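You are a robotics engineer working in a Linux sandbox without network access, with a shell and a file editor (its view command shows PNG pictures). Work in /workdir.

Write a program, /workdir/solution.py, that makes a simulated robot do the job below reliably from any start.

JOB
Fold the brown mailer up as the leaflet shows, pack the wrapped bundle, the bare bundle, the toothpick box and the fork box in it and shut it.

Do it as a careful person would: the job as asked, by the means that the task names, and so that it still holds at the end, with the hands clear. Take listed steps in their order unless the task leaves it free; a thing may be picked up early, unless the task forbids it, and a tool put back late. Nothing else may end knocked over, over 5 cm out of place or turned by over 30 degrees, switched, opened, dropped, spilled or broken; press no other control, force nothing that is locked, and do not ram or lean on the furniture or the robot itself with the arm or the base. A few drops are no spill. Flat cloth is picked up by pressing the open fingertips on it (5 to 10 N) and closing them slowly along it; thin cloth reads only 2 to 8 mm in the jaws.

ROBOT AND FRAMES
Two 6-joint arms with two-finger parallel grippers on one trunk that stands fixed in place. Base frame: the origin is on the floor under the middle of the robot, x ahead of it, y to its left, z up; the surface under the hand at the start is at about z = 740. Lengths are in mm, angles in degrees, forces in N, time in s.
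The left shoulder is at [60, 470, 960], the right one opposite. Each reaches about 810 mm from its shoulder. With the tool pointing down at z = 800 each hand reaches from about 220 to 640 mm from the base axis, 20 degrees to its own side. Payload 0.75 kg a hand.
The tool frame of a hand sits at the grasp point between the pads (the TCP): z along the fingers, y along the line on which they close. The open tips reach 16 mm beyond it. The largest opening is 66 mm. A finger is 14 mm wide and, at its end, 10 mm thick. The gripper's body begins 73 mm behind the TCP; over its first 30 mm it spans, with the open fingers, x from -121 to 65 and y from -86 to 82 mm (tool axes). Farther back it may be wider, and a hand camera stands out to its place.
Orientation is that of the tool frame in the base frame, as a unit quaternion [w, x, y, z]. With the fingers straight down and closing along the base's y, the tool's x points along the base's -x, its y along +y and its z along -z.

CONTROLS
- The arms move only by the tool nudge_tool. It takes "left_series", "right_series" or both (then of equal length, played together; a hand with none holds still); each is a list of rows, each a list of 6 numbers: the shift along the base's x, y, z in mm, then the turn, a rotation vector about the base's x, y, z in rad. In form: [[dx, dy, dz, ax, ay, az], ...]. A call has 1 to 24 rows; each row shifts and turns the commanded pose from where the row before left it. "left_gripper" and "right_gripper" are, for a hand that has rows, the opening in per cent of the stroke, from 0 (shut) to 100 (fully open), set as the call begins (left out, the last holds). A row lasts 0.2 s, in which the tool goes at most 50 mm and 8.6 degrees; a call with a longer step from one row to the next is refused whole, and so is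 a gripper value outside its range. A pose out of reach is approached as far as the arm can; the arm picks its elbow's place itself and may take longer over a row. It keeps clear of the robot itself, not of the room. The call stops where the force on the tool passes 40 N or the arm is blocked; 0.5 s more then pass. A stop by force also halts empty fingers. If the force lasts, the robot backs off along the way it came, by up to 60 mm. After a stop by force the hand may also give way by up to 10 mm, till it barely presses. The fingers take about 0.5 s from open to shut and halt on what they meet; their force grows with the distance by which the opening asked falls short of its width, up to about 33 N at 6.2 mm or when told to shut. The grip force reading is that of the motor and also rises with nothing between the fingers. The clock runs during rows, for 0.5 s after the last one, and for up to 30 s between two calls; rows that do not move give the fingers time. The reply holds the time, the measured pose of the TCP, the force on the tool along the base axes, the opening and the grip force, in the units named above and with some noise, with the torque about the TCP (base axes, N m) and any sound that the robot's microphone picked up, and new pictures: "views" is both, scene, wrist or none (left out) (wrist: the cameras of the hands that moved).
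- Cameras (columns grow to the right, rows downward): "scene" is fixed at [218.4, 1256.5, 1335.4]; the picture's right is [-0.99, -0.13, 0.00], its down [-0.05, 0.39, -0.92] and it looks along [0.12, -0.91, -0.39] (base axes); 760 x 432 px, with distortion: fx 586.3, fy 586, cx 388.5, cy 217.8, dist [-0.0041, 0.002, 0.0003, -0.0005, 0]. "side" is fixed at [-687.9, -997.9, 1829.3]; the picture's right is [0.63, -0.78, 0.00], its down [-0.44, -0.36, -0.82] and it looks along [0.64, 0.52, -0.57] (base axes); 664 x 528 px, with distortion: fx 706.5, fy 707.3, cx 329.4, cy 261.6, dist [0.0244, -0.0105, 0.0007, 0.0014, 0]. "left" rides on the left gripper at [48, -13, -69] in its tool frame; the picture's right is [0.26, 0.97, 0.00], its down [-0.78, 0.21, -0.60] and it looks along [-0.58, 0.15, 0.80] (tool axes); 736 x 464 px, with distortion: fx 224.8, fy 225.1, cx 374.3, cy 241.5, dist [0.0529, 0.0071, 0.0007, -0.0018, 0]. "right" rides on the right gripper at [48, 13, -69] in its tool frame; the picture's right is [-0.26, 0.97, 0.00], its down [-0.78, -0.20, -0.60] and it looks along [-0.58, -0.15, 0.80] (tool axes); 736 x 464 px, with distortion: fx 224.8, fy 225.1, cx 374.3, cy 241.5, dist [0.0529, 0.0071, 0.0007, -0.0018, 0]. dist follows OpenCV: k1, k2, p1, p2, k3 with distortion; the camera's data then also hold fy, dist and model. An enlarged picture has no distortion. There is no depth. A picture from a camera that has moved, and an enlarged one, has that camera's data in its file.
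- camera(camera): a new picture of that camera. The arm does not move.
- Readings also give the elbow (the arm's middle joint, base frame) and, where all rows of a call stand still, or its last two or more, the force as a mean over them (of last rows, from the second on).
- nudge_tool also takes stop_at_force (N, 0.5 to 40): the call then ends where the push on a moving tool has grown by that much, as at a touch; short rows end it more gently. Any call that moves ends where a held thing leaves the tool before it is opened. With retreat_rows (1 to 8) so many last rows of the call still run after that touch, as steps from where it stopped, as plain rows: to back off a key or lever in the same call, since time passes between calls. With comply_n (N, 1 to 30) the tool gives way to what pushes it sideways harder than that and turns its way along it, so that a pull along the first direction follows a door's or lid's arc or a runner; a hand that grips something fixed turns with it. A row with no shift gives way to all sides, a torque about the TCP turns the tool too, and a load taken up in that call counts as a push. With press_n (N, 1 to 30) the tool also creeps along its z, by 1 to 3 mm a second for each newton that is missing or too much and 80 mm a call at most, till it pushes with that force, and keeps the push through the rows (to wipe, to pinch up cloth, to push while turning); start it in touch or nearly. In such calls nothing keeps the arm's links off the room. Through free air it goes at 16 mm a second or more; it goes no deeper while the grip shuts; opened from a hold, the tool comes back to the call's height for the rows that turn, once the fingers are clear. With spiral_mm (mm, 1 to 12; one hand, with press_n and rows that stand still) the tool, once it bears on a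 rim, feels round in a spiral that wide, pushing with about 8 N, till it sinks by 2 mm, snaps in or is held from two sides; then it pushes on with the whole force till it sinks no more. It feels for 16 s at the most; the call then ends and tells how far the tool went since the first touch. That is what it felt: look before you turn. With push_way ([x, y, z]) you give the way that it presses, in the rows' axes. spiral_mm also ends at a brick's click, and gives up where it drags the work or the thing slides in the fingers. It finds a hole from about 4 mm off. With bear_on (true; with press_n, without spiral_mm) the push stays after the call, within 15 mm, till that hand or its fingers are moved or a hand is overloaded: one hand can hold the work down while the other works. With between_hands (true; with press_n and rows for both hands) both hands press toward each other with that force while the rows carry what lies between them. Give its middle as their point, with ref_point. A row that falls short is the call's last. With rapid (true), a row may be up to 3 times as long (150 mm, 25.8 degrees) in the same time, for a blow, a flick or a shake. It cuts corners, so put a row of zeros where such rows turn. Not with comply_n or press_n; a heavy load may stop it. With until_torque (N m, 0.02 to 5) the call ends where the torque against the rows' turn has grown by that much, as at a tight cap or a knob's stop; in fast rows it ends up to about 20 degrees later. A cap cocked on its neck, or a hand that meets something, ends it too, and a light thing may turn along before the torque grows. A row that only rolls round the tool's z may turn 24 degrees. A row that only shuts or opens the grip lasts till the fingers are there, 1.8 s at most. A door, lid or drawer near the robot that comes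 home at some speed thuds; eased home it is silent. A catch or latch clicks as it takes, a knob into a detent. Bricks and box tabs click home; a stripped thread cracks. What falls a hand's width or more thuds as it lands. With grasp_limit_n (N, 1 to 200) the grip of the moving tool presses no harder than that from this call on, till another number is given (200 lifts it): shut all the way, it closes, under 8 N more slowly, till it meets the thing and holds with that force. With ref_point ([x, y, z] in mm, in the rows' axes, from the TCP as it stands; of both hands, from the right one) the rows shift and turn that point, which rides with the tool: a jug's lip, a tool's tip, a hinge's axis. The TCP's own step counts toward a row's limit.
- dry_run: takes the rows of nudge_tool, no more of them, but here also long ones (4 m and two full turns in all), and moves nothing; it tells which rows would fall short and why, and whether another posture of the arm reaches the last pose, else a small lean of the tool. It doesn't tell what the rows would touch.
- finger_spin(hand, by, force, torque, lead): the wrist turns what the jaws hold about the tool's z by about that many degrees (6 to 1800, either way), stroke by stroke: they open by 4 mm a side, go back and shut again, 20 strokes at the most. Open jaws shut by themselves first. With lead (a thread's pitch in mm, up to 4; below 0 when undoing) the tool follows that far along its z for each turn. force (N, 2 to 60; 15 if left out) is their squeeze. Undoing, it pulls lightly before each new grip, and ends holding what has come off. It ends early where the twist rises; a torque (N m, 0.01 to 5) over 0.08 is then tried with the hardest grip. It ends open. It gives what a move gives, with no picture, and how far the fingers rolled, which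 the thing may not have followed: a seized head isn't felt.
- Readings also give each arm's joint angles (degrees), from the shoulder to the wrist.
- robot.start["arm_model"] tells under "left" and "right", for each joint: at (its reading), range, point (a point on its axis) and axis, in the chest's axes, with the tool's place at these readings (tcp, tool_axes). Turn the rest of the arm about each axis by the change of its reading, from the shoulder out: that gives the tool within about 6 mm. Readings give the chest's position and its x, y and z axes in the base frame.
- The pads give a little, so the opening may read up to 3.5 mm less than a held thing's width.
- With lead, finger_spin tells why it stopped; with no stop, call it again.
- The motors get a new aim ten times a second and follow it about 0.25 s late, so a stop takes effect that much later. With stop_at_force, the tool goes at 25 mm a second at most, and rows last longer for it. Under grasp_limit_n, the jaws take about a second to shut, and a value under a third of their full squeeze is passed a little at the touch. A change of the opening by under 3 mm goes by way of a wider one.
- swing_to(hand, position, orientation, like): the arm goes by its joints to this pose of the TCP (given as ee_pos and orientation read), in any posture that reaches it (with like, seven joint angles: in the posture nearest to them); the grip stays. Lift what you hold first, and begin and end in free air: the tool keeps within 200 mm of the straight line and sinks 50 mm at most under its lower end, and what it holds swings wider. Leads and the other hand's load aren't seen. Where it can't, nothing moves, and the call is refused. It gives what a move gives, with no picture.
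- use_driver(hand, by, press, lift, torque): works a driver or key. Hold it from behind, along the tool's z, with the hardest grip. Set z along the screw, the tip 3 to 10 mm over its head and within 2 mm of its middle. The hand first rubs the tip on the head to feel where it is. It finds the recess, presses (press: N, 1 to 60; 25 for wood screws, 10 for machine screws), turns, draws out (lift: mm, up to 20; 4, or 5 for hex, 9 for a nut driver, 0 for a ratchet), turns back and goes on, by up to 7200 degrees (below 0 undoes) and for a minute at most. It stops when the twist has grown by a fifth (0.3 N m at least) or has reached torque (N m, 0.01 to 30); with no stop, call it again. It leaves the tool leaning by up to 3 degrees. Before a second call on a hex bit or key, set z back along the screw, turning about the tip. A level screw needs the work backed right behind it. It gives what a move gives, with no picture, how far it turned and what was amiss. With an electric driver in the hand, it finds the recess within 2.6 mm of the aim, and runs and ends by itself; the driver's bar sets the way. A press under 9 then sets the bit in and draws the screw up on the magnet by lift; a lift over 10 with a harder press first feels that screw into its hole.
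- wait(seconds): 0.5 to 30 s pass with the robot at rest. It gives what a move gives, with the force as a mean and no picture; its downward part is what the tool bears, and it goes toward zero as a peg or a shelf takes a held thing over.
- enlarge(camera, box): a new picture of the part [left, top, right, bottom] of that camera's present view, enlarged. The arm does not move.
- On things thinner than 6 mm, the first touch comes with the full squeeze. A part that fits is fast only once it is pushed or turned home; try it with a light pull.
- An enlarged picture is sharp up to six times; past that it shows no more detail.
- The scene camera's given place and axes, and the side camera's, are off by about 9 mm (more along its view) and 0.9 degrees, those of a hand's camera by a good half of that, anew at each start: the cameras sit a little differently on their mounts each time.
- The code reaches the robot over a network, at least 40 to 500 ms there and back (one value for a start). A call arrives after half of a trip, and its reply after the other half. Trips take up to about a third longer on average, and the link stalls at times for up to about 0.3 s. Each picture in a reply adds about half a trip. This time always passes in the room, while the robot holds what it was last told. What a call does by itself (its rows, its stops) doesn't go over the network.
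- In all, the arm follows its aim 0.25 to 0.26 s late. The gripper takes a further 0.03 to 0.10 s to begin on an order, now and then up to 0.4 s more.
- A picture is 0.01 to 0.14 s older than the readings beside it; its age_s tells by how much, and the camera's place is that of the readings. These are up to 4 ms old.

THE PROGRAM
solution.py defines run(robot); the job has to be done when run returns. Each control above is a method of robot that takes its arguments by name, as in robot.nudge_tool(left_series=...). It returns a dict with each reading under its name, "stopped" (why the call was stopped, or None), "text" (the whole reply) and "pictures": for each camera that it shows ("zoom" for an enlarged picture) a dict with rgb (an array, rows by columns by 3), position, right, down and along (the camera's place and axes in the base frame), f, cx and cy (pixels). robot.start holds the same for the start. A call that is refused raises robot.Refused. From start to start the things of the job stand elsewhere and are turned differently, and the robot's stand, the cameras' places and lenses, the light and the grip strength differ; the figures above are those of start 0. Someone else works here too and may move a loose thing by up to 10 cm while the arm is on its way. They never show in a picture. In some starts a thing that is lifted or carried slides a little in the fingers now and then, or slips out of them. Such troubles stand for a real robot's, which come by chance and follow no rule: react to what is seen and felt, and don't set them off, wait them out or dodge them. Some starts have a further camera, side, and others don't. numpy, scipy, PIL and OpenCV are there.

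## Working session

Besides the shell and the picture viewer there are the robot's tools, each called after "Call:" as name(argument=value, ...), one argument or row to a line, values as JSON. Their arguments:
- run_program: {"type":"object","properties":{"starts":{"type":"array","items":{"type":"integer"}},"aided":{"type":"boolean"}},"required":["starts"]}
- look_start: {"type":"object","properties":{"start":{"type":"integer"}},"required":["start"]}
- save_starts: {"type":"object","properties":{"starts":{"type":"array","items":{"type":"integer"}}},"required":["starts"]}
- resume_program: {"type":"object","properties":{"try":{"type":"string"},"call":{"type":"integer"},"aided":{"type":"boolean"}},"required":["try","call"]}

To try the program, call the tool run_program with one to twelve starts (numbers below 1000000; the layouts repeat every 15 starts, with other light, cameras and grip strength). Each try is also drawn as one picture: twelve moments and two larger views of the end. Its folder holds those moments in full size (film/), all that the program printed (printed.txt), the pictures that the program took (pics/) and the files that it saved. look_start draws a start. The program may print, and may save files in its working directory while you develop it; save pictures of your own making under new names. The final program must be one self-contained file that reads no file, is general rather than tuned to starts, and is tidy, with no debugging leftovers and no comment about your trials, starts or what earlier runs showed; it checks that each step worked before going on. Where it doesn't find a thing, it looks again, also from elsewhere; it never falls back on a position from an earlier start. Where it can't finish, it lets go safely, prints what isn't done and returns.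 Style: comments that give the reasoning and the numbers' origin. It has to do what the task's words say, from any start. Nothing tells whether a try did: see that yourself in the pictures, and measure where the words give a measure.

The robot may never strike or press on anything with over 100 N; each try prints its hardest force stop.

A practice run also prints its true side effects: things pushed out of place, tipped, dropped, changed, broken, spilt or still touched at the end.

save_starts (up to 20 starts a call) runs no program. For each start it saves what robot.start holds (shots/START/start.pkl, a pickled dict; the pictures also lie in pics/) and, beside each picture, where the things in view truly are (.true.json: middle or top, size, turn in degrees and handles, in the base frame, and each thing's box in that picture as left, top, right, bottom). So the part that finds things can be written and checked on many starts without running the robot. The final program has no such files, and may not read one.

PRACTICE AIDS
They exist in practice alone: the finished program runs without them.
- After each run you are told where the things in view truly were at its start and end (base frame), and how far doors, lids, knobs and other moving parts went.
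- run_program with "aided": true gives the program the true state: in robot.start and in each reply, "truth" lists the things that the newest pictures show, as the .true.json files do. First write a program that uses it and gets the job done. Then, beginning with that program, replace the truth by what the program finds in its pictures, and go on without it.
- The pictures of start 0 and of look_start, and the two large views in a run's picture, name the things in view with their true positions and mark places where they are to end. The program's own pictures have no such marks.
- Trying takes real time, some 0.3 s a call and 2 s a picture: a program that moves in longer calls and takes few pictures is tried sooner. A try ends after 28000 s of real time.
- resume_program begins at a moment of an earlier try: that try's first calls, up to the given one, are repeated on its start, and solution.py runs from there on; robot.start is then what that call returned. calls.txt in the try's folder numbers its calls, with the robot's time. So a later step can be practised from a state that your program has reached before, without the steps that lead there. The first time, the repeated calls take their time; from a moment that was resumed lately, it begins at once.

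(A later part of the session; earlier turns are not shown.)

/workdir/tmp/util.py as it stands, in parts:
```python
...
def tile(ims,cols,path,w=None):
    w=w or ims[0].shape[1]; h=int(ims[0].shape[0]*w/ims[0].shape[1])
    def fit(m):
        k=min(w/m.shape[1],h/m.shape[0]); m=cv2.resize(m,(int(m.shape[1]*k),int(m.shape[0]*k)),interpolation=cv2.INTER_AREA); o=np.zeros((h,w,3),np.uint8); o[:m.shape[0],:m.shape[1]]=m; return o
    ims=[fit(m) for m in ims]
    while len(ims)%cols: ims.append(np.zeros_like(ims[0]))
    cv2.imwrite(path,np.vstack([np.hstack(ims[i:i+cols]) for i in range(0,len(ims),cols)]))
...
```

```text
truly, at the start (base frame, mm): brown mailer middle [370.0, 8.0, 741.0], turned -104.0 degrees; wrapped bundle middle [516.0, 339.0, 750.0], turned -77.0 degrees; brown mailer inside top [374.0, 7.0, 743.0], turned -104.0 degrees; bare bundle middle [422.0, -272.0, 750.0], turned -75.0 degrees; toothpick box middle [324.0, 351.0, 750.0], turned -23.0 degrees; fork box middle [344.0, -398.0, 750.0], turned -14.0 degrees; brown mailer right outer wall middle [331.0, -153.0, 741.0], turned to 0.0 degrees (shut 90.0, open 0.0); brown mailer right wall top middle [323.0, -184.0, 741.0], turned to 0.0 degrees (shut 90.0, open 0.0); brown mailer right front ear middle [252.0, -126.0, 741.0], turned to -0.0 degrees (shut 90.0, open 0.0); brown mailer right inner wall middle [316.0, -215.0, 741.0], turned to 0.0 degrees (shut 90.0, open 0.0); brown mailer right back ear middle [413.0, -165.0, 741.0], turned to 0.0 degrees (shut 90.0, open 0.0); brown mailer front wall middle [289.0, 28.0, 741.0], turned to -0.0 degrees (shut 90.0, open 0.0); brown mailer back wall middle [452.0, -12.0, 741.0], turned to -0.0 degrees (shut 90.0, open 0.0); brown mailer right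 lid wing middle [498.0, -174.0, 741.0], turned to 0.0 degrees (shut 90.0, open 0.0); brown mailer left front ear middle [327.0, 181.0, 741.0], turned to -0.0 degrees (shut 90.0, open 0.0); brown mailer lid middle [532.0, -31.0, 741.0], turned to -0.0 degrees (shut 90.0, open 0.0)
truly, at the end (base frame, mm): brown mailer middle [345.0, 39.0, 741.0], turned -84.0 degrees; wrapped bundle middle [384.0, 41.0, 753.0], turned -174.0 degrees; brown mailer inside top [349.0, 39.0, 743.0], turned -84.0 degrees; bare bundle middle [342.0, 34.0, 753.0], turned 4.0 degrees; toothpick box middle [353.0, 98.0, 773.0], turned -84.0 degrees; fork box middle [364.0, -3.0, 773.0], turned 96.0 degrees; brown mailer left wall top middle [331.0, 173.0, 799.0], turned to 88.4 degrees (shut 90.0, open 0.0); brown mailer right wall top middle [359.0, -94.0, 799.0], turned to 78.2 degrees (shut 90.0, open 0.0); brown mailer left front ear middle [297.0, 169.0, 771.0], turned to 89.4 degrees (shut 90.0, open 0.0); brown mailer right front ear middle [325.0, -98.0, 771.0], turned to 89.5 degrees (shut 90.0, open 0.0); brown mailer left lid wing middle [332.0, 165.0, 775.0], turned to 88.9 degrees (shut 90.0, open 0.0); brown mailer left outer wall middle [331.0, 176.0, 770.0], turned to 89.5 degrees (shut 90.0, open 0.0); brown mailer left inner wall middle [332.0, 169.0, 771.0], turned to 90.9 degrees (shut 90.0, open 0.0); brown mailer right lid wing middle [359.0, -86.0, 775.0], turned to 89.5 degrees (shut 90.0, open 0.0); brown mailer right inner wall middle [359.0, -91.0, 772.0], turned to 100.9 degrees (shut 90.0, open 0.0); brown mailer right outer wall middle [359.0, -98.0, 770.0], turned to 89.6 degrees (shut 90.0, open 0.0)
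truly, parts that move: brown mailer right outer wall turns from 90 (shut) to 0 (open) degrees: 0 at the start, 0 to 91 on the way, 89.6 at the end; brown mailer right wall top turns from 90 (shut) to 0 (open) degrees: 0 at the start, -0.1 to 80.8 on the way, 78.2 at the end; brown mailer right front ear turns from 90 (shut) to 0 (open) degrees: -0 at the start, -0 to 134.6 on the way, 89.5 at the end; brown mailer right inner wall turns from 90 (shut) to 0 (open) degrees: 0 at the start, 0 to 110.5 on the way, 100.9 at the end; brown mailer right back ear turns from 90 (shut) to 0 (open) degrees: 0 at the start, 0 to 139.7 on the way, 89.5 at the end; brown mailer front wall turns from 90 (shut) to 0 (open) degrees: -0 at the start, -0 to 130.6 on the way, 83.9 at the end; brown mailer back wall turns from 90 (shut) to 0 (open) degrees: -0 at the start, -0 to 91.4 on the way, 91.3 at the end; brown mailer right lid wing turns from 90 (shut) to 0 (open) degrees: 0 at the start, 0 to 155.4 on the way, 89.5 at the end
Done: find the mailer
Done: fold up the front and back wall
Done: fold in the left ears
Done: fold in the right ears
Done: lock the right side wall
Done: lock the left side wall
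Done: pack the wrapped bundle
Done: pack the bare bundle
Done: pack the toothpick box
Done: pack the fork box
Done: shut the lid

start 349: the program ran to its end; ended at 446 s after 131 calls; force stops 0; side effects: none; picture: runs/085_start349/film.png
truly, at the start (base frame, mm): brown mailer middle [379.0, 57.0, 741.0], turned -99.0 degrees; wrapped bundle middle [453.0, 364.0, 750.0], turned -85.0 degrees; brown mailer inside top [383.0, 56.0, 743.0], turned -99.0 degrees; bare bundle middle [526.0, -305.0, 750.0], turned -96.0 degrees; toothpick box middle [355.0, 470.0, 750.0], turned -35.0 degrees; fork box middle [414.0, -402.0, 750.0], turned -6.0 degrees; brown mailer left outer wall middle [406.0, 221.0, 741.0], turned to 0.0 degrees (shut 90.0, open 0.0); brown mailer left front ear middle [323.0, 226.0, 741.0], turned to -0.0 degrees (shut 90.0, open 0.0); brown mailer left wall top middle [411.0, 252.0, 741.0], turned to 0.0 degrees (shut 90.0, open 0.0); brown mailer left inner wall middle [416.0, 283.0, 741.0], turned to 0.0 degrees (shut 90.0, open 0.0); brown mailer left back ear middle [486.0, 199.0, 741.0], turned to 0.0 degrees (shut 90.0, open 0.0); brown mailer front wall middle [296.0, 70.0, 741.0], turned to -0.0 degrees (shut 90.0, open 0.0); brown mailer right wall top middle [347.0, -138.0, 741.0], turned to 0.0 degrees (shut 90.0, open 0.0); brown mailer right outer wall middle [352.0, -107.0, 741.0], turned to 0.0 degrees (shut 90.0, open 0.0); brown mailer right inner wall middle [342.0, -169.0, 741.0], turned to 0.0 degrees (shut 90.0, open 0.0); brown mailer back wall middle [462.0, 43.0, 741.0], turned to -0.0 degrees (shut 90.0, open 0.0)
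truly, at the end (base frame, mm): brown mailer middle [330.0, 45.0, 741.0], turned -85.0 degrees; wrapped bundle middle [453.0, 364.0, 750.0], turned -85.0 degrees; brown mailer inside top [334.0, 45.0, 743.0], turned -85.0 degrees; bare bundle middle [526.0, -305.0, 750.0], turned -96.0 degrees; toothpick box middle [355.0, 470.0, 750.0], turned -35.0 degrees; fork box middle [414.0, -402.0, 750.0], turned -6.0 degrees; brown mailer left inner wall middle [310.0, 273.0, 742.0], turned to -0.0 degrees (shut 90.0, open 0.0); brown mailer left wall top middle [312.0, 242.0, 742.0], turned to -0.0 degrees (shut 90.0, open 0.0); brown mailer right inner wall middle [349.0, -184.0, 742.0], turned to -0.0 degrees (shut 90.0, open 0.0); brown mailer right front ear middle [282.0, -118.0, 768.0], turned to -0.0 degrees (shut 90.0, open 0.0); brown mailer left front ear middle [254.0, 197.0, 768.0], turned to -0.0 degrees (shut 90.0, open 0.0); brown mailer right wall top middle [347.0, -152.0, 742.0], turned to -0.0 degrees (shut 90.0, open 0.0); brown mailer left outer wall middle [315.0, 210.0, 742.0], turned to 0.1 degrees (shut 90.0, open 0.0); brown mailer right outer wall middle [344.0, -121.0, 742.0], turned to 0.3 degrees (shut 90.0, open 0.0); brown mailer left lid wing middle [427.0, 201.0, 834.0], turned to 0.3 degrees (shut 90.0, open 0.0); brown mailer left back ear middle [390.0, 209.0, 761.0], turned to 0.1 degrees (shut 90.0, open 0.0)
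truly, parts that move: brown mailer left outer wall turns from 90 (shut) to 0 (open) degrees: 0 at the start, 0 to 0.8 on the way, 0.1 at the end; brown mailer left front ear turns from 90 (shut) to 0 (open) degrees: -0 at the start, -0 to -0 on the way, -0 at the end; brown mailer left wall top turns from 90 (shut) to 0 (open) degrees: 0 at the start, 0 to 0 on the way, -0 at the end; brown mailer left inner wall turns from 90 (shut) to 0 (open) degrees: 0 at the start, 0 to 0 on the way, -0 at the end; brown mailer left back ear turns from 90 (shut) to 0 (open) degrees: 0 at the start, 0 to 0.1 on the way, 0.1 at the end; brown mailer front wall turns from 90 (shut) to 0 (open) degrees: -0 at the start, -0 to 130.6 on the way, 76.9 at the end; brown mailer right wall top turns from 90 (shut) to 0 (open) degrees: 0 at the start, 0 to 0 on the way, -0 at the end; brown mailer right outer wall turns from 90 (shut) to 0 (open) degrees: 0 at the start, 0 to 1 on the way, 0.3 at the end
Done: find the mailer
A step broke off: the lid is not where it can be gripped
A step broke off: the lid is not where it can be gripped
Stopped: a step has not worked in 3 tries
Not done: fold up the front and back wall, fold in the left ears, fold in the right ears, lock the right side wall, lock the left side wall, pack the wrapped bundle, pack the bare bundle, pack the toothpick box, pack the fork box, shut the lid

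start 350: the program ran to its end; ended at 1386 s after 476 calls; force stops 0; side effects: none; picture: runs/085_start350/film.png
truly, at the start (base frame, mm): brown mailer middle [380.0, 41.0, 741.0], turned -90.0 degrees; wrapped bundle middle [555.0, 271.0, 750.0], turned -117.0 degrees; brown mailer inside top [384.0, 41.0, 743.0], turned -90.0 degrees; bare bundle middle [467.0, -269.0, 750.0], turned -78.0 degrees; toothpick box middle [413.0, 426.0, 750.0], turned 31.0 degrees; fork box middle [370.0, -360.0, 750.0], turned -12.0 degrees; brown mailer left front ear middle [296.0, 198.0, 741.0], turned to -0.0 degrees (shut 90.0, open 0.0); brown mailer left outer wall middle [379.0, 207.0, 741.0], turned to 0.0 degrees (shut 90.0, open 0.0); brown mailer left wall top middle [379.0, 239.0, 741.0], turned to 0.0 degrees (shut 90.0, open 0.0); brown mailer front wall middle [297.0, 40.0, 741.0], turned to -0.0 degrees (shut 90.0, open 0.0); brown mailer right front ear middle [299.0, -118.0, 741.0], turned to -0.0 degrees (shut 90.0, open 0.0); brown mailer left inner wall middle [378.0, 270.0, 741.0], turned to 0.0 degrees (shut 90.0, open 0.0); brown mailer left back ear middle [462.0, 200.0, 741.0], turned to 0.0 degrees (shut 90.0, open 0.0); brown mailer right outer wall middle [382.0, -125.0, 741.0], turned to 0.0 degrees (shut 90.0, open 0.0); brown mailer right wall top middle [382.0, -157.0, 741.0], turned to 0.0 degrees (shut 90.0, open 0.0); brown mailer back wall middle [465.0, 41.0, 741.0], turned to -0.0 degrees (shut 90.0, open 0.0)
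truly, at the end (base frame, mm): brown mailer middle [361.0, 46.0, 741.0], turned -85.0 degrees; wrapped bundle middle [398.0, 47.0, 753.0], turned -174.0 degrees; brown mailer inside top [365.0, 46.0, 743.0], turned -85.0 degrees; bare bundle middle [360.0, 40.0, 753.0], turned 3.0 degrees; toothpick box middle [373.0, 105.0, 773.0], turned -84.0 degrees; fork box middle [379.0, 0.0, 773.0], turned 96.0 degrees; brown mailer left wall top middle [349.0, 179.0, 799.0], turned to 87.8 degrees (shut 90.0, open 0.0); brown mailer right wall top middle [374.0, -88.0, 799.0], turned to 81.4 degrees (shut 90.0, open 0.0); brown mailer left front ear middle [315.0, 176.0, 771.0], turned to 89.4 degrees (shut 90.0, open 0.0); brown mailer right front ear middle [340.0, -91.0, 771.0], turned to 89.4 degrees (shut 90.0, open 0.0); brown mailer left lid wing middle [350.0, 171.0, 775.0], turned to 89.6 degrees (shut 90.0, open 0.0); brown mailer left outer wall middle [349.0, 183.0, 770.0], turned to 89.5 degrees (shut 90.0, open 0.0); brown mailer left inner wall middle [349.0, 176.0, 771.0], turned to 91.5 degrees (shut 90.0, open 0.0); brown mailer right lid wing middle [373.0, -80.0, 775.0], turned to 89.9 degrees (shut 90.0, open 0.0); brown mailer right outer wall middle [374.0, -91.0, 770.0], turned to 89.6 degrees (shut 90.0, open 0.0); brown mailer right inner wall middle [373.0, -84.0, 772.0], turned to 97.8 degrees (shut 90.0, open 0.0)
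truly, parts that move: brown mailer left front ear turns from 90 (shut) to 0 (open) degrees: -0 at the start, -0 to 132.8 on the way, 89.4 at the end; brown mailer left outer wall turns from 90 (shut) to 0 (open) degrees: 0 at the start, 0 to 89.8 on the way, 89.5 at the end; brown mailer left wall top turns from 90 (shut) to 0 (open) degrees: 0 at the start, 0 to 91.3 on the way, 87.8 at the end; brown mailer front wall turns from 90 (shut) to 0 (open) degrees: -0 at the start, -0 to 130.4 on the way, 83.8 at the end; brown mailer right front ear turns from 90 (shut) to 0 (open) degrees: -0 at the start, -0 to 133.1 on the way, 89.4 at the end; brown mailer left inner wall turns from 90 (shut) to 0 (open) degrees: 0 at the start, 0 to 109.1 on the way, 91.5 at the end; brown mailer left back ear turns from 90 (shut) to 0 (open) degrees: 0 at the start, 0 to 135.8 on the way, 89.5 at the end; brown mailer right outer wall turns from 90 (shut) to 0 (open) degrees: 0 at the start, 0 to 91.3 on the way, 89.6 at the end
Done: find the mailer
Done: fold up the front and back wall
Done: fold in the left ears
Done: fold in the right ears
Done: lock the right side wall
Done: lock the left side wall
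Done: pack the wrapped bundle
Done: pack the bare bundle
Done: pack the toothpick box
Done: pack the fork box
Done: shut the lid

start 351: the program ran to its end; ended at 1343 s after 480 calls; force stops 0; side effects: none; picture: runs/085_start351/film.png
truly, at the start (base frame, mm): brown mailer middle [370.0, -15.0, 741.0], turned -79.0 degrees; wrapped bundle middle [433.0, 307.0, 750.0], turned -77.0 degrees; brown mailer inside top [374.0, -14.0, 743.0], turned -79.0 degrees; bare bundle middle [471.0, -327.0, 750.0], turned -90.0 degrees; toothpick box middle [322.0, 421.0, 750.0], turned 29.0 degrees; fork box middle [468.0, -399.0, 750.0], turned -18.0 degrees; brown mailer right outer wall middle [403.0, -178.0, 741.0], turned to 0.0 degrees (shut 90.0, open 0.0); brown mailer right wall top middle [409.0, -209.0, 741.0], turned to 0.0 degrees (shut 90.0, open 0.0); brown mailer right front ear middle [321.0, -187.0, 741.0], turned to -0.0 degrees (shut 90.0, open 0.0); brown mailer right inner wall middle [416.0, -240.0, 741.0], turned to 0.0 degrees (shut 90.0, open 0.0); brown mailer right back ear middle [483.0, -154.0, 741.0], turned to 0.0 degrees (shut 90.0, open 0.0); brown mailer front wall middle [288.0, -32.0, 741.0], turned to -0.0 degrees (shut 90.0, open 0.0); brown mailer left outer wall middle [337.0, 148.0, 741.0], turned to 0.0 degrees (shut 90.0, open 0.0); brown mailer left wall top middle [331.0, 179.0, 741.0], turned to 0.0 degrees (shut 90.0, open 0.0); brown mailer left inner wall middle [325.0, 209.0, 741.0], turned to 0.0 degrees (shut 90.0, open 0.0); brown mailer left front ear middle [258.0, 124.0, 741.0], turned to -0.0 degrees (shut 90.0, open 0.0)
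truly, at the end (base frame, mm): brown mailer middle [356.0, 39.0, 741.0], turned -87.0 degrees; wrapped bundle middle [395.0, 39.0, 753.0], turned -178.0 degrees; brown mailer inside top [360.0, 39.0, 743.0], turned -87.0 degrees; bare bundle middle [354.0, 35.0, 753.0], turned 1.0 degrees; toothpick box middle [368.0, 97.0, 773.0], turned -89.0 degrees; fork box middle [373.0, -5.0, 773.0], turned 93.0 degrees; brown mailer left wall top middle [349.0, 173.0, 799.0], turned to 89.3 degrees (shut 90.0, open 0.0); brown mailer right wall top middle [363.0, -95.0, 799.0], turned to 82.8 degrees (shut 90.0, open 0.0); brown mailer left front ear middle [315.0, 171.0, 771.0], turned to 89.4 degrees (shut 90.0, open 0.0); brown mailer right front ear middle [329.0, -97.0, 771.0], turned to 89.4 degrees (shut 90.0, open 0.0); brown mailer left lid wing middle [350.0, 164.0, 775.0], turned to 91.4 degrees (shut 90.0, open 0.0); brown mailer left outer wall middle [349.0, 176.0, 770.0], turned to 89.5 degrees (shut 90.0, open 0.0); brown mailer right lid wing middle [363.0, -87.0, 775.0], turned to 89.6 degrees (shut 90.0, open 0.0); brown mailer left inner wall middle [349.0, 169.0, 771.0], turned to 89.9 degrees (shut 90.0, open 0.0); brown mailer right inner wall middle [362.0, -92.0, 771.0], turned to 96.4 degrees (shut 90.0, open 0.0); brown mailer right outer wall middle [363.0, -99.0, 770.0], turned to 89.5 degrees (shut 90.0, open 0.0)
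truly, parts that move: brown mailer right outer wall turns from 90 (shut) to 0 (open) degrees: 0 at the start, 0 to 90.4 on the way, 89.5 at the end; brown mailer right wall top turns from 90 (shut) to 0 (open) degrees: 0 at the start, 0 to 84.5 on the way, 82.8 at the end; brown mailer right front ear turns from 90 (shut) to 0 (open) degrees: -0 at the start, -0 to 130.2 on the way, 89.4 at the end; brown mailer right inner wall turns from 90 (shut) to 0 (open) degrees: 0 at the start, 0 to 111 on the way, 96.4 at the end; brown mailer right back ear turns from 90 (shut) to 0 (open) degrees: 0 at the start, -0.5 to 140.8 on the way, 89.5 at the end; brown mailer front wall turns from 90 (shut) to 0 (open) degrees: -0 at the start, -0 to 130.6 on the way, 84 at the end; brown mailer left outer wall turns from 90 (shut) to 0 (open) degrees: 0 at the start, 0 to 90.1 on the way, 89.5 at the end; brown mailer left wall top turns from 90 (shut) to 0 (open) degrees: 0 at the start, 0 to 92 on the way, 89.3 at the end
Done: find the mailer
Done: fold up the front and back wall
Done: fold in the left ears
Done: fold in the right ears
Done: lock the right side wall
Done: lock the left side wall
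Done: pack the wrapped bundle
Done: pack the bare bundle
Done: pack the toothpick box
Done: pack the fork box
Done: shut the lid

start 352: the program ran to its end; ended at 1262 s after 456 calls; force stops 0; side effects: none; picture: runs/085_start352/film.png
truly, at the start (base frame, mm): brown mailer middle [409.0, 1.0, 741.0], turned -89.0 degrees; wrapped bundle middle [488.0, 278.0, 750.0], turned -105.0 degrees; brown mailer inside top [413.0, 1.0, 743.0], turned -89.0 degrees; bare bundle middle [414.0, -311.0, 750.0], turned -84.0 degrees; toothpick box middle [399.0, 433.0, 750.0], turned -28.0 degrees; fork box middle [406.0, -387.0, 750.0], turned 22.0 degrees; brown mailer left front ear middle [325.0, 158.0, 741.0], turned to -0.0 degrees (shut 90.0, open 0.0); brown mailer left outer wall middle [408.0, 167.0, 741.0], turned to 0.0 degrees (shut 90.0, open 0.0); brown mailer front wall middle [325.0, 0.0, 741.0], turned to -0.0 degrees (shut 90.0, open 0.0); brown mailer left wall top middle [407.0, 198.0, 741.0], turned to 0.0 degrees (shut 90.0, open 0.0); brown mailer left inner wall middle [407.0, 230.0, 741.0], turned to 0.0 degrees (shut 90.0, open 0.0); brown mailer left back ear middle [490.0, 160.0, 741.0], turned to 0.0 degrees (shut 90.0, open 0.0); brown mailer back wall middle [493.0, 1.0, 741.0], turned to -0.0 degrees (shut 90.0, open 0.0); brown mailer right front ear middle [328.0, -158.0, 741.0], turned to -0.0 degrees (shut 90.0, open 0.0); brown mailer right outer wall middle [411.0, -165.0, 741.0], turned to 0.0 degrees (shut 90.0, open 0.0); brown mailer right wall top middle [411.0, -197.0, 741.0], turned to 0.0 degrees (shut 90.0, open 0.0)
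truly, at the end (base frame, mm): brown mailer middle [350.0, 37.0, 741.0], turned -85.0 degrees; wrapped bundle middle [386.0, 38.0, 753.0], turned -178.0 degrees; brown mailer inside top [354.0, 37.0, 743.0], turned -85.0 degrees; bare bundle middle [347.0, 38.0, 753.0], turned 3.0 degrees; toothpick box middle [358.0, 96.0, 773.0], turned -87.0 degrees; fork box middle [367.0, -4.0, 773.0], turned 93.0 degrees; brown mailer left wall top middle [340.0, 171.0, 799.0], turned to 89.4 degrees (shut 90.0, open 0.0); brown mailer right wall top middle [361.0, -97.0, 799.0], turned to 80.5 degrees (shut 90.0, open 0.0); brown mailer left front ear middle [306.0, 168.0, 771.0], turned to 89.4 degrees (shut 90.0, open 0.0); brown mailer right front ear middle [327.0, -99.0, 771.0], turned to 89.5 degrees (shut 90.0, open 0.0); brown mailer left lid wing middle [340.0, 163.0, 775.0], turned to 88.9 degrees (shut 90.0, open 0.0); brown mailer left outer wall middle [339.0, 174.0, 770.0], turned to 89.5 degrees (shut 90.0, open 0.0); brown mailer left inner wall middle [340.0, 167.0, 771.0], turned to 89.9 degrees (shut 90.0, open 0.0); brown mailer right lid wing middle [361.0, -89.0, 775.0], turned to 89.9 degrees (shut 90.0, open 0.0); brown mailer right inner wall middle [361.0, -93.0, 772.0], turned to 98.7 degrees (shut 90.0, open 0.0); brown mailer right outer wall middle [361.0, -100.0, 770.0], turned to 89.6 degrees (shut 90.0, open 0.0)
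truly, parts that move: brown mailer left front ear turns from 90 (shut) to 0 (open) degrees: -0 at the start, -0 to 130.2 on the way, 89.4 at the end; brown mailer left outer wall turns from 90 (shut) to 0 (open) degrees: 0 at the start, 0 to 90.3 on the way, 89.5 at the end; brown mailer front wall turns from 90 (shut) to 0 (open) degrees: -0 at the start, -0 to 130.6 on the way, 84.1 at the end; brown mailer left wall top turns from 90 (shut) to 0 (open) degrees: 0 at the start, 0 to 92.7 on the way, 89.4 at the end; brown mailer left inner wall turns from 90 (shut) to 0 (open) degrees: 0 at the start, 0 to 108.9 on the way, 89.9 at the end; brown mailer left back ear turns from 90 (shut) to 0 (open) degrees: 0 at the start, -0.7 to 136 on the way, 89.5 at the end; brown mailer back wall turns from 90 (shut) to 0 (open) degrees: -0 at the start, -0 to 91.4 on the way, 91.3 at the end; brown mailer right front ear turns from 90 (shut) to 0 (open) degrees: -0 at the start, -0 to 134.3 on the way, 89.5 at the end
Done: find the mailer
Done: fold up the front and back wall
Done: fold in the left ears
Done: fold in the right ears
Done: lock the right side wall
Done: lock the left side wall
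Done: pack the wrapped bundle
Done: pack the bare bundle
Done: pack the toothpick box
Done: pack the fork box
Done: shut the lid

start 353: the program ran to its end; ended at 1492 s after 517 calls; force stops 0; side effects: none; picture: runs/085_start353/film.png
truly, at the start (base frame, mm): brown mailer middle [362.0, 15.0, 741.0], turned -82.0 degrees; wrapped bundle middle [416.0, 317.0, 750.0], turned -105.0 degrees; brown mailer inside top [366.0, 16.0, 743.0], turned -82.0 degrees; bare bundle middle [493.0, -302.0, 750.0], turned -83.0 degrees; toothpick box middle [379.0, 446.0, 750.0], turned 5.0 degrees; fork box middle [455.0, -371.0, 750.0], turned -2.0 degrees; brown mailer right front ear middle [301.0, -153.0, 741.0], turned to -0.0 degrees (shut 90.0, open 0.0); brown mailer right outer wall middle [384.0, -149.0, 741.0], turned to 0.0 degrees (shut 90.0, open 0.0); brown mailer front wall middle [279.0, 4.0, 741.0], turned to -0.0 degrees (shut 90.0, open 0.0); brown mailer right wall top middle [388.0, -181.0, 741.0], turned to 0.0 degrees (shut 90.0, open 0.0); brown mailer right back ear middle [465.0, -131.0, 741.0], turned to 0.0 degrees (shut 90.0, open 0.0); brown mailer right inner wall middle [393.0, -212.0, 741.0], turned to 0.0 degrees (shut 90.0, open 0.0); brown mailer back wall middle [445.0, 26.0, 741.0], turned to -0.0 degrees (shut 90.0, open 0.0); brown mailer right lid wing middle [547.0, -108.0, 741.0], turned to 0.0 degrees (shut 90.0, open 0.0); brown mailer lid middle [527.0, 37.0, 741.0], turned to -0.0 degrees (shut 90.0, open 0.0); brown mailer left outer wall middle [339.0, 179.0, 741.0], turned to 0.0 degrees (shut 90.0, open 0.0)
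truly, at the end (base frame, mm): brown mailer middle [350.0, 35.0, 741.0], turned -86.0 degrees; wrapped bundle middle [387.0, 35.0, 753.0], turned -178.0 degrees; brown mailer inside top [354.0, 35.0, 743.0], turned -86.0 degrees; bare bundle middle [348.0, 30.0, 753.0], turned 3.0 degrees; toothpick box middle [361.0, 95.0, 773.0], turned -86.0 degrees; fork box middle [367.0, -8.0, 773.0], turned 93.0 degrees; brown mailer left wall top middle [342.0, 169.0, 799.0], turned to 89.5 degrees (shut 90.0, open 0.0); brown mailer right wall top middle [359.0, -99.0, 799.0], turned to 86.7 degrees (shut 90.0, open 0.0); brown mailer left front ear middle [308.0, 167.0, 771.0], turned to 89.4 degrees (shut 90.0, open 0.0); brown mailer right front ear middle [325.0, -101.0, 771.0], turned to 89.4 degrees (shut 90.0, open 0.0); brown mailer left lid wing middle [343.0, 160.0, 775.0], turned to 91.2 degrees (shut 90.0, open 0.0); brown mailer right lid wing middle [358.0, -91.0, 775.0], turned to 88.9 degrees (shut 90.0, open 0.0); brown mailer left outer wall middle [342.0, 172.0, 770.0], turned to 89.5 degrees (shut 90.0, open 0.0); brown mailer left inner wall middle [342.0, 165.0, 771.0], turned to 89.8 degrees (shut 90.0, open 0.0); brown mailer right outer wall middle [359.0, -102.0, 770.0], turned to 89.5 degrees (shut 90.0, open 0.0); brown mailer right inner wall middle [358.0, -95.0, 771.0], turned to 92.5 degrees (shut 90.0, open 0.0)
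truly, parts that move: brown mailer right front ear turns from 90 (shut) to 0 (open) degrees: -0 at the start, -0 to 136 on the way, 89.4 at the end; brown mailer right outer wall turns from 90 (shut) to 0 (open) degrees: 0 at the start, 0 to 91.7 on the way, 89.5 at the end; brown mailer front wall turns from 90 (shut) to 0 (open) degrees: -0 at the start, -0 to 130.7 on the way, 84 at the end; brown mailer right wall top turns from 90 (shut) to 0 (open) degrees: 0 at the start, 0 to 89.7 on the way, 86.7 at the end; brown mailer right back ear turns from 90 (shut) to 0 (open) degrees: 0 at the start, -0.4 to 139.2 on the way, 89.5 at the end; brown mailer right inner wall turns from 90 (shut) to 0 (open) degrees: 0 at the start, 0 to 110.7 on the way, 92.5 at the end; brown mailer back wall turns from 90 (shut) to 0 (open) degrees: -0 at the start, -0 to 91.4 on the way, 91.3 at the end; brown mailer right lid wing turns from 90 (shut) to 0 (open) degrees: 0 at the start, 0 to 143.8 on the way, 88.9 at the end
Done: find the mailer
Done: fold up the front and back wall
Done: fold in the left ears
Done: fold in the right ears
Done: lock the right side wall
Done: lock the left side wall
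Done: pack the wrapped bundle
Done: pack the bare bundle
Done: pack the toothpick box
Done: pack the fork box
Done: shut the lid

start 354: the program ran to its end; ended at 1563 s after 532 calls; force stops 0; side effects: none; picture: runs/085_start354/film.png
truly, at the start (base frame, mm): brown mailer middle [370.0, 33.0, 741.0], turned -100.0 degrees; wrapped bundle middle [472.0, 348.0, 750.0], turned -86.0 degrees; brown mailer inside top [374.0, 32.0, 743.0], turned -100.0 degrees; bare bundle middle [412.0, -275.0, 750.0], turned -78.0 degrees; toothpick box middle [310.0, 455.0, 750.0], turned -4.0 degrees; fork box middle [390.0, -369.0, 750.0], turned -3.0 degrees; brown mailer left outer wall middle [399.0, 196.0, 741.0], turned to 0.0 degrees (shut 90.0, open 0.0); brown mailer left wall top middle [405.0, 228.0, 741.0], turned to 0.0 degrees (shut 90.0, open 0.0); brown mailer left inner wall middle [410.0, 258.0, 741.0], turned to 0.0 degrees (shut 90.0, open 0.0); brown mailer left back ear middle [479.0, 174.0, 741.0], turned to 0.0 degrees (shut 90.0, open 0.0); brown mailer left front ear middle [317.0, 203.0, 741.0], turned to -0.0 degrees (shut 90.0, open 0.0); brown mailer right outer wall middle [341.0, -131.0, 741.0], turned to 0.0 degrees (shut 90.0, open 0.0); brown mailer right wall top middle [336.0, -162.0, 741.0], turned to 0.0 degrees (shut 90.0, open 0.0); brown mailer right inner wall middle [330.0, -193.0, 741.0], turned to 0.0 degrees (shut 90.0, open 0.0); brown mailer right front ear middle [261.0, -109.0, 741.0], turned to -0.0 degrees (shut 90.0, open 0.0); brown mailer right back ear middle [424.0, -138.0, 741.0], turned to 0.0 degrees (shut 90.0, open 0.0)
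truly, at the end (base frame, mm): brown mailer middle [350.0, 39.0, 741.0], turned -87.0 degrees; wrapped bundle middle [390.0, 41.0, 753.0], turned -178.0 degrees; brown mailer inside top [354.0, 40.0, 743.0], turned -87.0 degrees; bare bundle middle [347.0, 31.0, 753.0], turned 1.0 degrees; toothpick box middle [364.0, 98.0, 773.0], turned -87.0 degrees; fork box middle [366.0, -4.0, 773.0], turned 93.0 degrees; brown mailer left wall top middle [343.0, 174.0, 799.0], turned to 88.6 degrees (shut 90.0, open 0.0); brown mailer right wall top middle [357.0, -95.0, 799.0], turned to 79.2 degrees (shut 90.0, open 0.0); brown mailer left front ear middle [309.0, 172.0, 771.0], turned to 89.4 degrees (shut 90.0, open 0.0); brown mailer right front ear middle [323.0, -96.0, 771.0], turned to 89.4 degrees (shut 90.0, open 0.0); brown mailer left lid wing middle [347.0, 166.0, 775.0], turned to 88.9 degrees (shut 90.0, open 0.0); brown mailer left outer wall middle [343.0, 177.0, 770.0], turned to 89.5 degrees (shut 90.0, open 0.0); brown mailer left inner wall middle [344.0, 170.0, 771.0], turned to 90.7 degrees (shut 90.0, open 0.0); brown mailer right outer wall middle [357.0, -98.0, 770.0], turned to 89.6 degrees (shut 90.0, open 0.0); brown mailer right lid wing middle [360.0, -85.0, 775.0], turned to 91.9 degrees (shut 90.0, open 0.0); brown mailer right inner wall middle [357.0, -91.0, 772.0], turned to 99.9 degrees (shut 90.0, open 0.0)
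truly, parts that move: brown mailer left outer wall turns from 90 (shut) to 0 (open) degrees: 0 at the start, 0 to 89.8 on the way, 89.5 at the end; brown mailer left wall top turns from 90 (shut) to 0 (open) degrees: 0 at the start, 0 to 92 on the way, 88.6 at the end; brown mailer left inner wall turns from 90 (shut) to 0 (open) degrees: 0 at the start, 0 to 109.1 on the way, 90.7 at the end; brown mailer left back ear turns from 90 (shut) to 0 (open) degrees: 0 at the start, -0.1 to 136.7 on the way, 89.5 at the end; brown mailer left front ear turns from 90 (shut) to 0 (open) degrees: -0 at the start, -0 to 128.8 on the way, 89.4 at the end; brown mailer right outer wall turns from 90 (shut) to 0 (open) degrees: 0 at the start, 0 to 90.4 on the way, 89.6 at the end; brown mailer right wall top turns from 90 (shut) to 0 (open) degrees: 0 at the start, -0.1 to 81.2 on the way, 79.2 at the end; brown mailer right inner wall turns from 90 (shut) to 0 (open) degrees: 0 at the start, 0 to 111.5 on the way, 99.9 at the end
Done: find the mailer
Done: fold up the front and back wall
Done: fold in the left ears
Done: fold in the right ears
Done: lock the right side wall
Done: lock the left side wall
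Done: pack the wrapped bundle
Carrying the bare bundle broke off: stopped in row 24 (right hand): the held thing left the tool; the commanded pose is now the measured one
Done: pack the bare bundle
Done: pack the toothpick box
Done: pack the fork box
Done: shut the lid
```

```bash
cd /workdir; ls runs/085_start349 runs/085_start349/pics | tr '\n' ' ' | sed 's/[0-9]*_[a-z]*.json//g'; echo; head -c 1500 runs/085_start349/calls.txt; echo; awk '{print $1,$2,$3,$4,$5}' runs/085_start349/calls.txt | sed -n '28,131p' | tr '\n' ';' | cut -c1-3800
```

```text
runs/085_start349: calls.txt film film.png pics printed.txt solution.py  runs/085_start349/pics:  000_left.png  000_right.png  000_scene.png  000_side.png  002_left.png  003_right.png  006_left.png  007_right.png  010_left.png  011_right.png  013_left.png  014_right.png  017_left.png  018_right.png  020_left.png  021_right.png  023_zoom.png  033_left.png  034_right.png  035_zoom.png  060_right.png  061_zoom.png  080_left.png  081_zoom.png  110_left.png  111_right.png  112_zoom.png  120_left.png  121_zoom.png  132_left.png  133_right.png  134_zoom.png  142_left.png  143_zoom.png  153_left.png  154_right.png  155_zoom.png 
1 3.4 s nudge_tool
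2 3.6 s camera
3 4.3 s camera
4 7.4 s nudge_tool
5 7.5 s camera
6 8.1 s camera
7 13.1 s nudge_tool
8 13.3 s camera
9 13.9 s camera
10 16.8 s nudge_tool
11 17.0 s camera
12 17.6 s camera
13 22.2 s nudge_tool
14 22.4 s camera
15 23.0 s camera
16 27.1 s nudge_tool
17 27.2 s camera
18 27.9 s camera
19 33.2 s enlarge
20 37.5 s nudge_tool
21 39.2 s nudge_tool
22 40.9 s nudge_tool
23 43.7 s nudge_tool
24 45.6 s nudge_tool
25 49.1 s nudge_tool
26 49.3 s camera
27 49.6 s camera
28 49.9 s enlarge
29 56.5 s nudge_tool
30 59.5 s nudge_tool
31 60.6 s nudge_tool
32 63.4 s nudge_tool
33 65.3 s nudge_tool
34 66.8 s nudge_tool
35 68.7 s nudge_tool
36 70.4 s nudge_tool
37 71.5 s nudge_tool
38 76.7 s nudge_tool
39 79.2 s nudge_tool
40 84.9 s nudge_tool
41 87.0 s nudge_tool
42 107.6 s wait
43 111.2 s nudge_tool
44 112.9 s nudge_tool
45 117.7 s nudge_tool
46 117.9 s camera
47 118.2 s enlarge
48 121.9 s nudge_tool
49 123.6 s nudge_tool
50 127.9 s nudge_tool
51 131.7 s nudge_tool
52 134.4 s nudge_tool
53 138.2 s nudge_tool
54 142.0 s nudge_tool
55 172.7 s wait
56 183.3 s wait
57 189.0 s nudge_tool
58 190.4 s nudge_tool
59 196.0 s nudge_tool
60 199.5 s nudge_tool
61 199.7 s camera
62 200.0 s enlarge
63 203.7 s nudge_tool
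64 205.5 s nudge_tool
65 207.2 s nudge_tool
66 208.5 s nudge_tool
67 213.2 s nudge_tool
68 214.5 s nudge_tool
69 217.2 s nudge_tool
70 222.9 s nudge_tool
71 224.8 s nudge_tool
72 226.4 s nudge_tool
73 232.0 s nudge_tool
74 237.6 s nudge_tool
75 268.3 s wait
76 278
28 49.9 s enlarge ;29 56.5 s nudge_tool ;30 59.5 s nudge_tool ;31 60.6 s nudge_tool ;32 63.4 s nudge_tool ;33 65.3 s nudge_tool ;34 66.8 s nudge_tool ;35 68.7 s nudge_tool ;36 70.4 s nudge_tool ;37 71.5 s nudge_tool ;38 76.7 s nudge_tool ;39 79.2 s nudge_tool ;40 84.9 s nudge_tool ;41 87.0 s nudge_tool ;42 107.6 s wait ;43 111.2 s nudge_tool ;44 112.9 s nudge_tool ;45 117.7 s nudge_tool ;46 117.9 s camera ;47 118.2 s enlarge ;48 121.9 s nudge_tool ;49 123.6 s nudge_tool ;50 127.9 s nudge_tool ;51 131.7 s nudge_tool ;52 134.4 s nudge_tool ;53 138.2 s nudge_tool ;54 142.0 s nudge_tool ;55 172.7 s wait ;56 183.3 s wait ;57 189.0 s nudge_tool ;58 190.4 s nudge_tool ;59 196.0 s nudge_tool ;60 199.5 s nudge_tool ;61 199.7 s camera ;62 200.0 s enlarge ;63 203.7 s nudge_tool ;64 205.5 s nudge_tool ;65 207.2 s nudge_tool ;66 208.5 s nudge_tool ;67 213.2 s nudge_tool ;68 214.5 s nudge_tool ;69 217.2 s nudge_tool ;70 222.9 s nudge_tool ;71 224.8 s nudge_tool ;72 226.4 s nudge_tool ;73 232.0 s nudge_tool ;74 237.6 s nudge_tool ;75 268.3 s wait ;76 278.9 s wait ;77 284.5 s nudge_tool ;78 285.8 s nudge_tool ;79 287.0 s nudge_tool ;80 289.3 s nudge_tool ;81 290.6 s nudge_tool ;82 292.3 s nudge_tool ;83 297.9 s nudge_tool ;84 301.3 s nudge_tool ;85 301.5 s camera ;86 301.8 s camera ;87 302.1 s enlarge ;88 314.7 s nudge_tool ;89 317.8 s nudge_tool ;90 319.5 s nudge_tool ;91 322.2 s nudge_tool ;92 327.8 s nudge_tool ;93 330.3 s nudge_tool ;94 330.5 s camera ;95 330.8 s enlarge ;96 336.7 s nudge_tool ;97 339.1 s nudge_tool ;98 344.0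 s nudge_tool ;99 346.3 s nudge_tool ;100 351.7 s nudge_tool ;101 353.0 s nudge_tool ;102 358.6 s nudge_tool ;103 361.0 s nudge_tool ;104 361.2 s camera ;105 361.5 s camera ;106 361.8 s enlarge ;107 374.0 s nudge_tool ;108 377.5 s nudge_tool ;109 379.2 s nudge_tool ;110 381.9 s nudge_tool ;111 387.6 s nudge_tool ;112 390.0 s nudge_tool ;113 390.2 s camera ;114 390.5 s enlarge ;115 395.8 s nudge_tool ;116 398.1 s nudge_tool ;117 403.3 s nudge_tool ;118 405.6 s nudge_tool ;119 410.9 s nudge_tool ;120 412.2 s nudge_tool ;121 417.8 s nudge_tool ;122 420.3 s nudge_tool ;123 420.5 s camera ;124 420.8 s camera ;125 421.1 s enlarge ;126 435.7 s nudge_tool ;127 438.5 s nudge_tool ;128 440.4 s nudge_tool ;129 441.9 s nudge_tool ;130 444.7 s nudge_tool ;131 446.4 s nudge_tool ;
```

View /workdir/runs/085_start349/film.png

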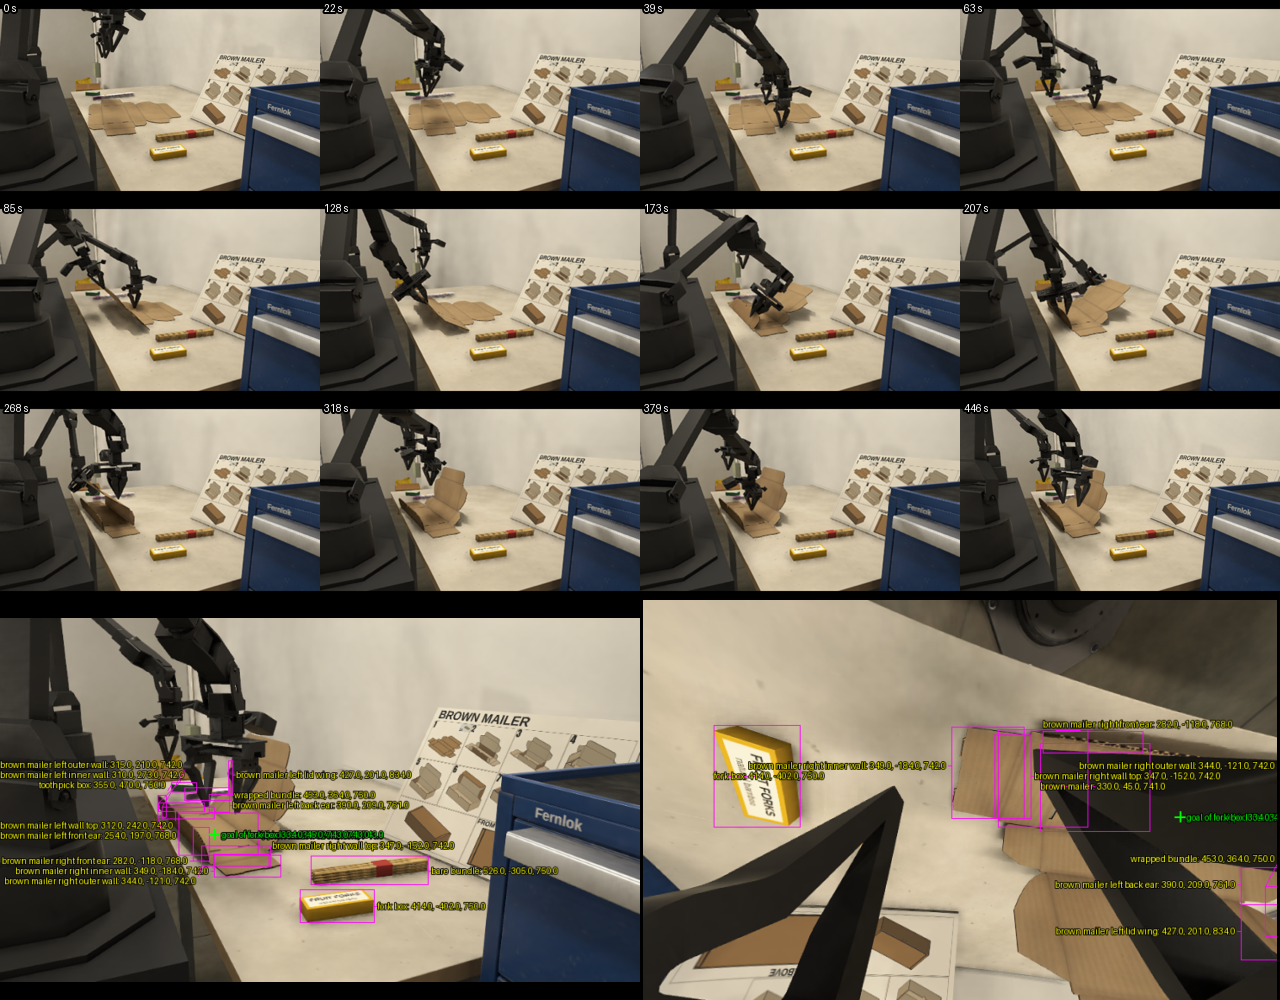

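```bash
cd /workdir; ls runs/085_start349/film; python3 - <<'EOF'
exec(open('/workdir/tmp/util.py').read())
D='runs/085_start349/'
F=sorted(glob.glob(D+'film/*'))
ims=[cv2.imread(D+'pics/'+n) for n in ('081_zoom.png','080_left.png','112_zoom.png','110_left.png')]
f=[cv2.imread(x) for x in F if x.endswith('png') or x.endswith('jpg')]
print([m.shape for m in f][:2])
def crop(m): h,w=m.shape[:2]; return m[int(.1*h):int(.85*h),int(.12*w):int(.7*w)]
tile(ims+[crop(f[7]),crop(f[8])],2,'tmp/p.png',700)
EOF
```

```text
00_0s.png
01_22s.png
02_39s.png
03_63s.png
04_85s.png
05_128s.png
06_173s.png
07_207s.png
08_268s.png
09_318s.png
10_379s.png
11_446s.png
[(400, 640, 3), (400, 640, 3)]
```

View /workdir/tmp/p.png

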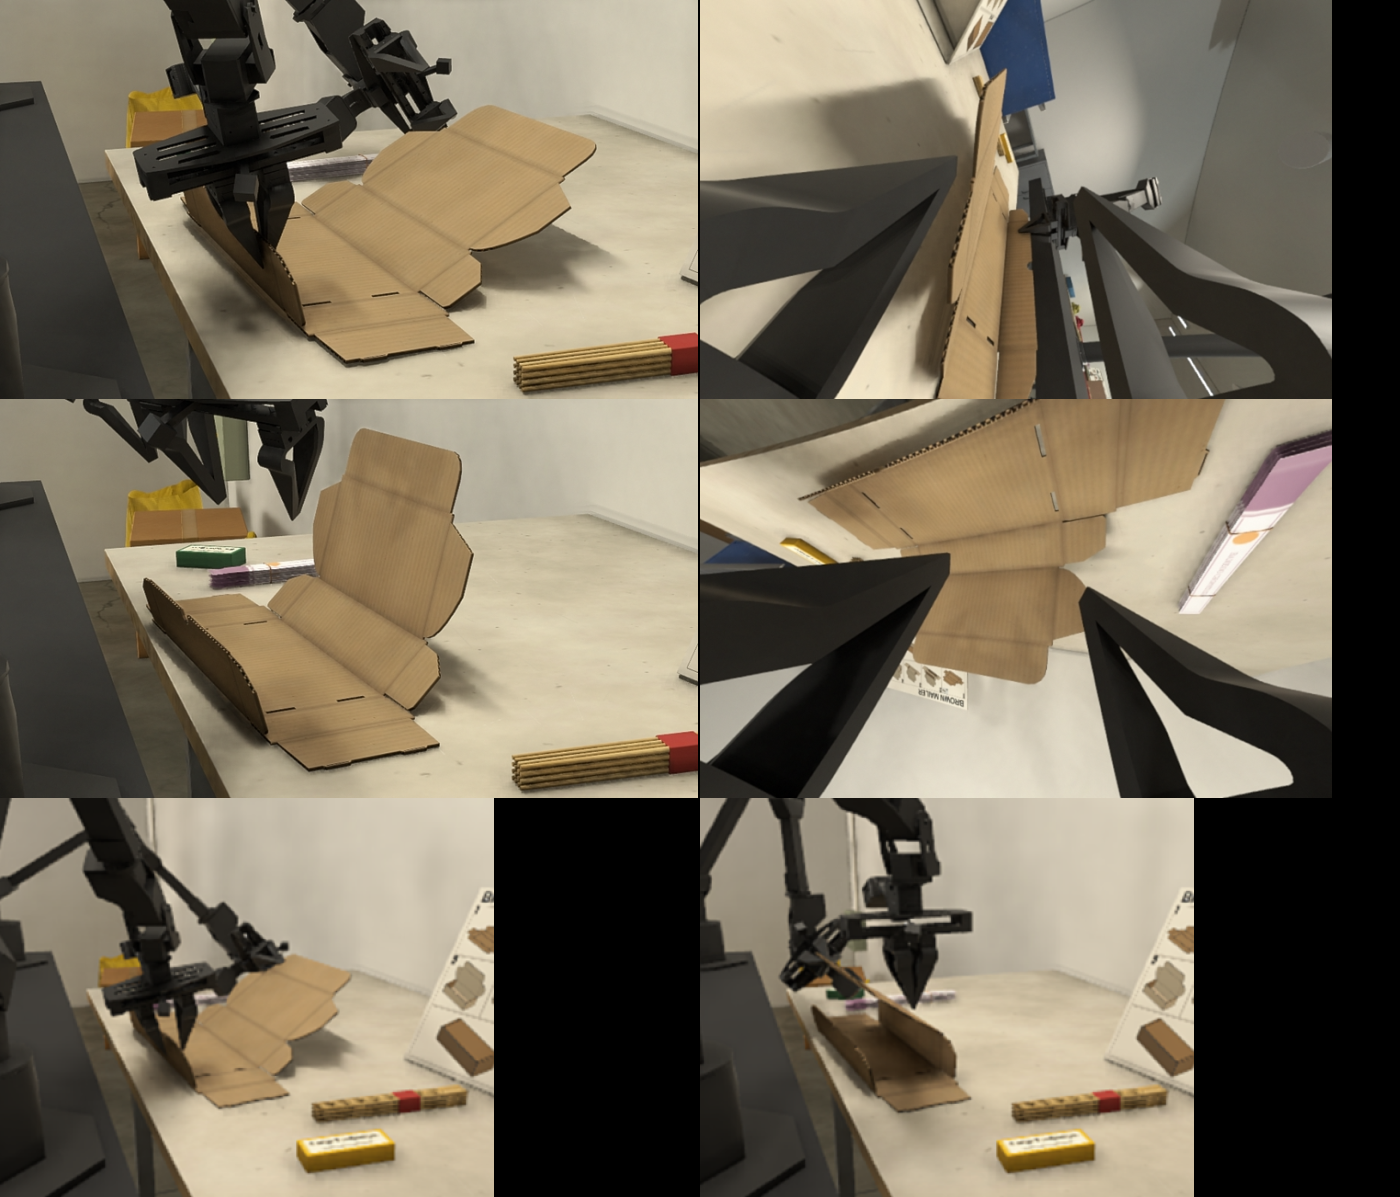

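```bash
cd /workdir; for s in 345 354; do ls runs/085_start$s/pics | grep png | awk -F_ '$1>300 && $1<460' | tr '\n' ' '; echo; done
```

```text
302_left.png 303_right.png 304_zoom.png 308_right.png 310_right.png 312_right.png 324_left.png 325_right.png 326_zoom.png 329_right.png 331_right.png 333_left.png 334_right.png 335_zoom.png 339_right.png 341_right.png 343_right.png 347_right.png 349_left.png 351_right.png 353_right.png 355_right.png 361_right.png 367_right.png 369_left.png 370_right.png 371_zoom.png 374_left.png 376_left.png 378_left.png 384_left.png 389_left.png 392_left.png 393_right.png 394_zoom.png 397_right.png 399_right.png 401_right.png 407_right.png 412_right.png 414_left.png 415_right.png 416_zoom.png 425_left.png 426_right.png 427_zoom.png 447_left.png 448_right.png 449_zoom.png 453_left.png 454_zoom.png 
304_left.png 306_left.png 307_right.png 308_zoom.png 311_right.png 313_right.png 315_right.png 328_left.png 329_right.png 330_zoom.png 333_right.png 335_right.png 337_left.png 338_right.png 339_zoom.png 342_right.png 344_right.png 346_right.png 351_right.png 357_right.png 359_left.png 360_right.png 361_zoom.png 364_left.png 366_left.png 368_left.png 374_left.png 379_left.png 382_left.png 383_right.png 384_zoom.png 387_right.png 389_right.png 391_right.png 397_right.png 402_right.png 404_left.png 405_right.png 406_zoom.png 415_left.png 416_right.png 417_zoom.png 437_left.png 438_right.png 439_zoom.png 443_left.png 444_zoom.png 
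```

```bash
cd /workdir; python3 - <<'EOF'
exec(open('/workdir/tmp/util.py').read())
a=['345/pics/'+n for n in '312_right 326_zoom 339_right 343_right 347_right 349_left'.split()]+['354/pics/'+n for n in '315_right 330_zoom 342_right'.split()]
tile([cv2.imread('runs/085_start%s.png'%n) for n in a],3,'tmp/p.png',520)
EOF
for s in 345; do awk '$2>0' runs/085_start$s/calls.txt | sed -n '255,300p' | awk '{printf "%s %s %s; ",$1,$2,substr($4,1,3)}'; done
```

```text
255 824.6 nud; 256 826.2 nud; 257 827.9 nud; 258 828.1 cam; 259 834.7 nud; 260 835.0 cam; 261 835.3 cam; 262 835.6 enl; 263 838.5 nud; 264 840.7 nud; 265 840.9 cam; 266 844.0 nud; 267 844.2 cam; 268 846.8 nud; 269 847.1 cam; 270 850.3 nud; 271 852.0 nud; 272 853.5 nud; 273 854.7 nud; 274 856.2 nud; 275 858.3 nud; 276 859.4 nud; 277 861.0 nud; 278 863.0 nud; 279 864.6 nud; 280 867.6 nud; 281 867.8 cam; 282 868.2 cam; 283 868.5 enl; 284 874.0 nud; 285 876.3 nud; 286 876.5 cam; 287 878.4 nud; 288 878.6 cam; 289 884.4 nud; 290 884.6 cam; 291 884.9 cam; 292 885.2 enl; 293 887.9 nud; 294 889.8 nud; 295 890.1 cam; 296 893.1 nud; 297 893.3 cam; 298 896.2 nud; 299 896.5 cam; 300 898.2 nud; 
```

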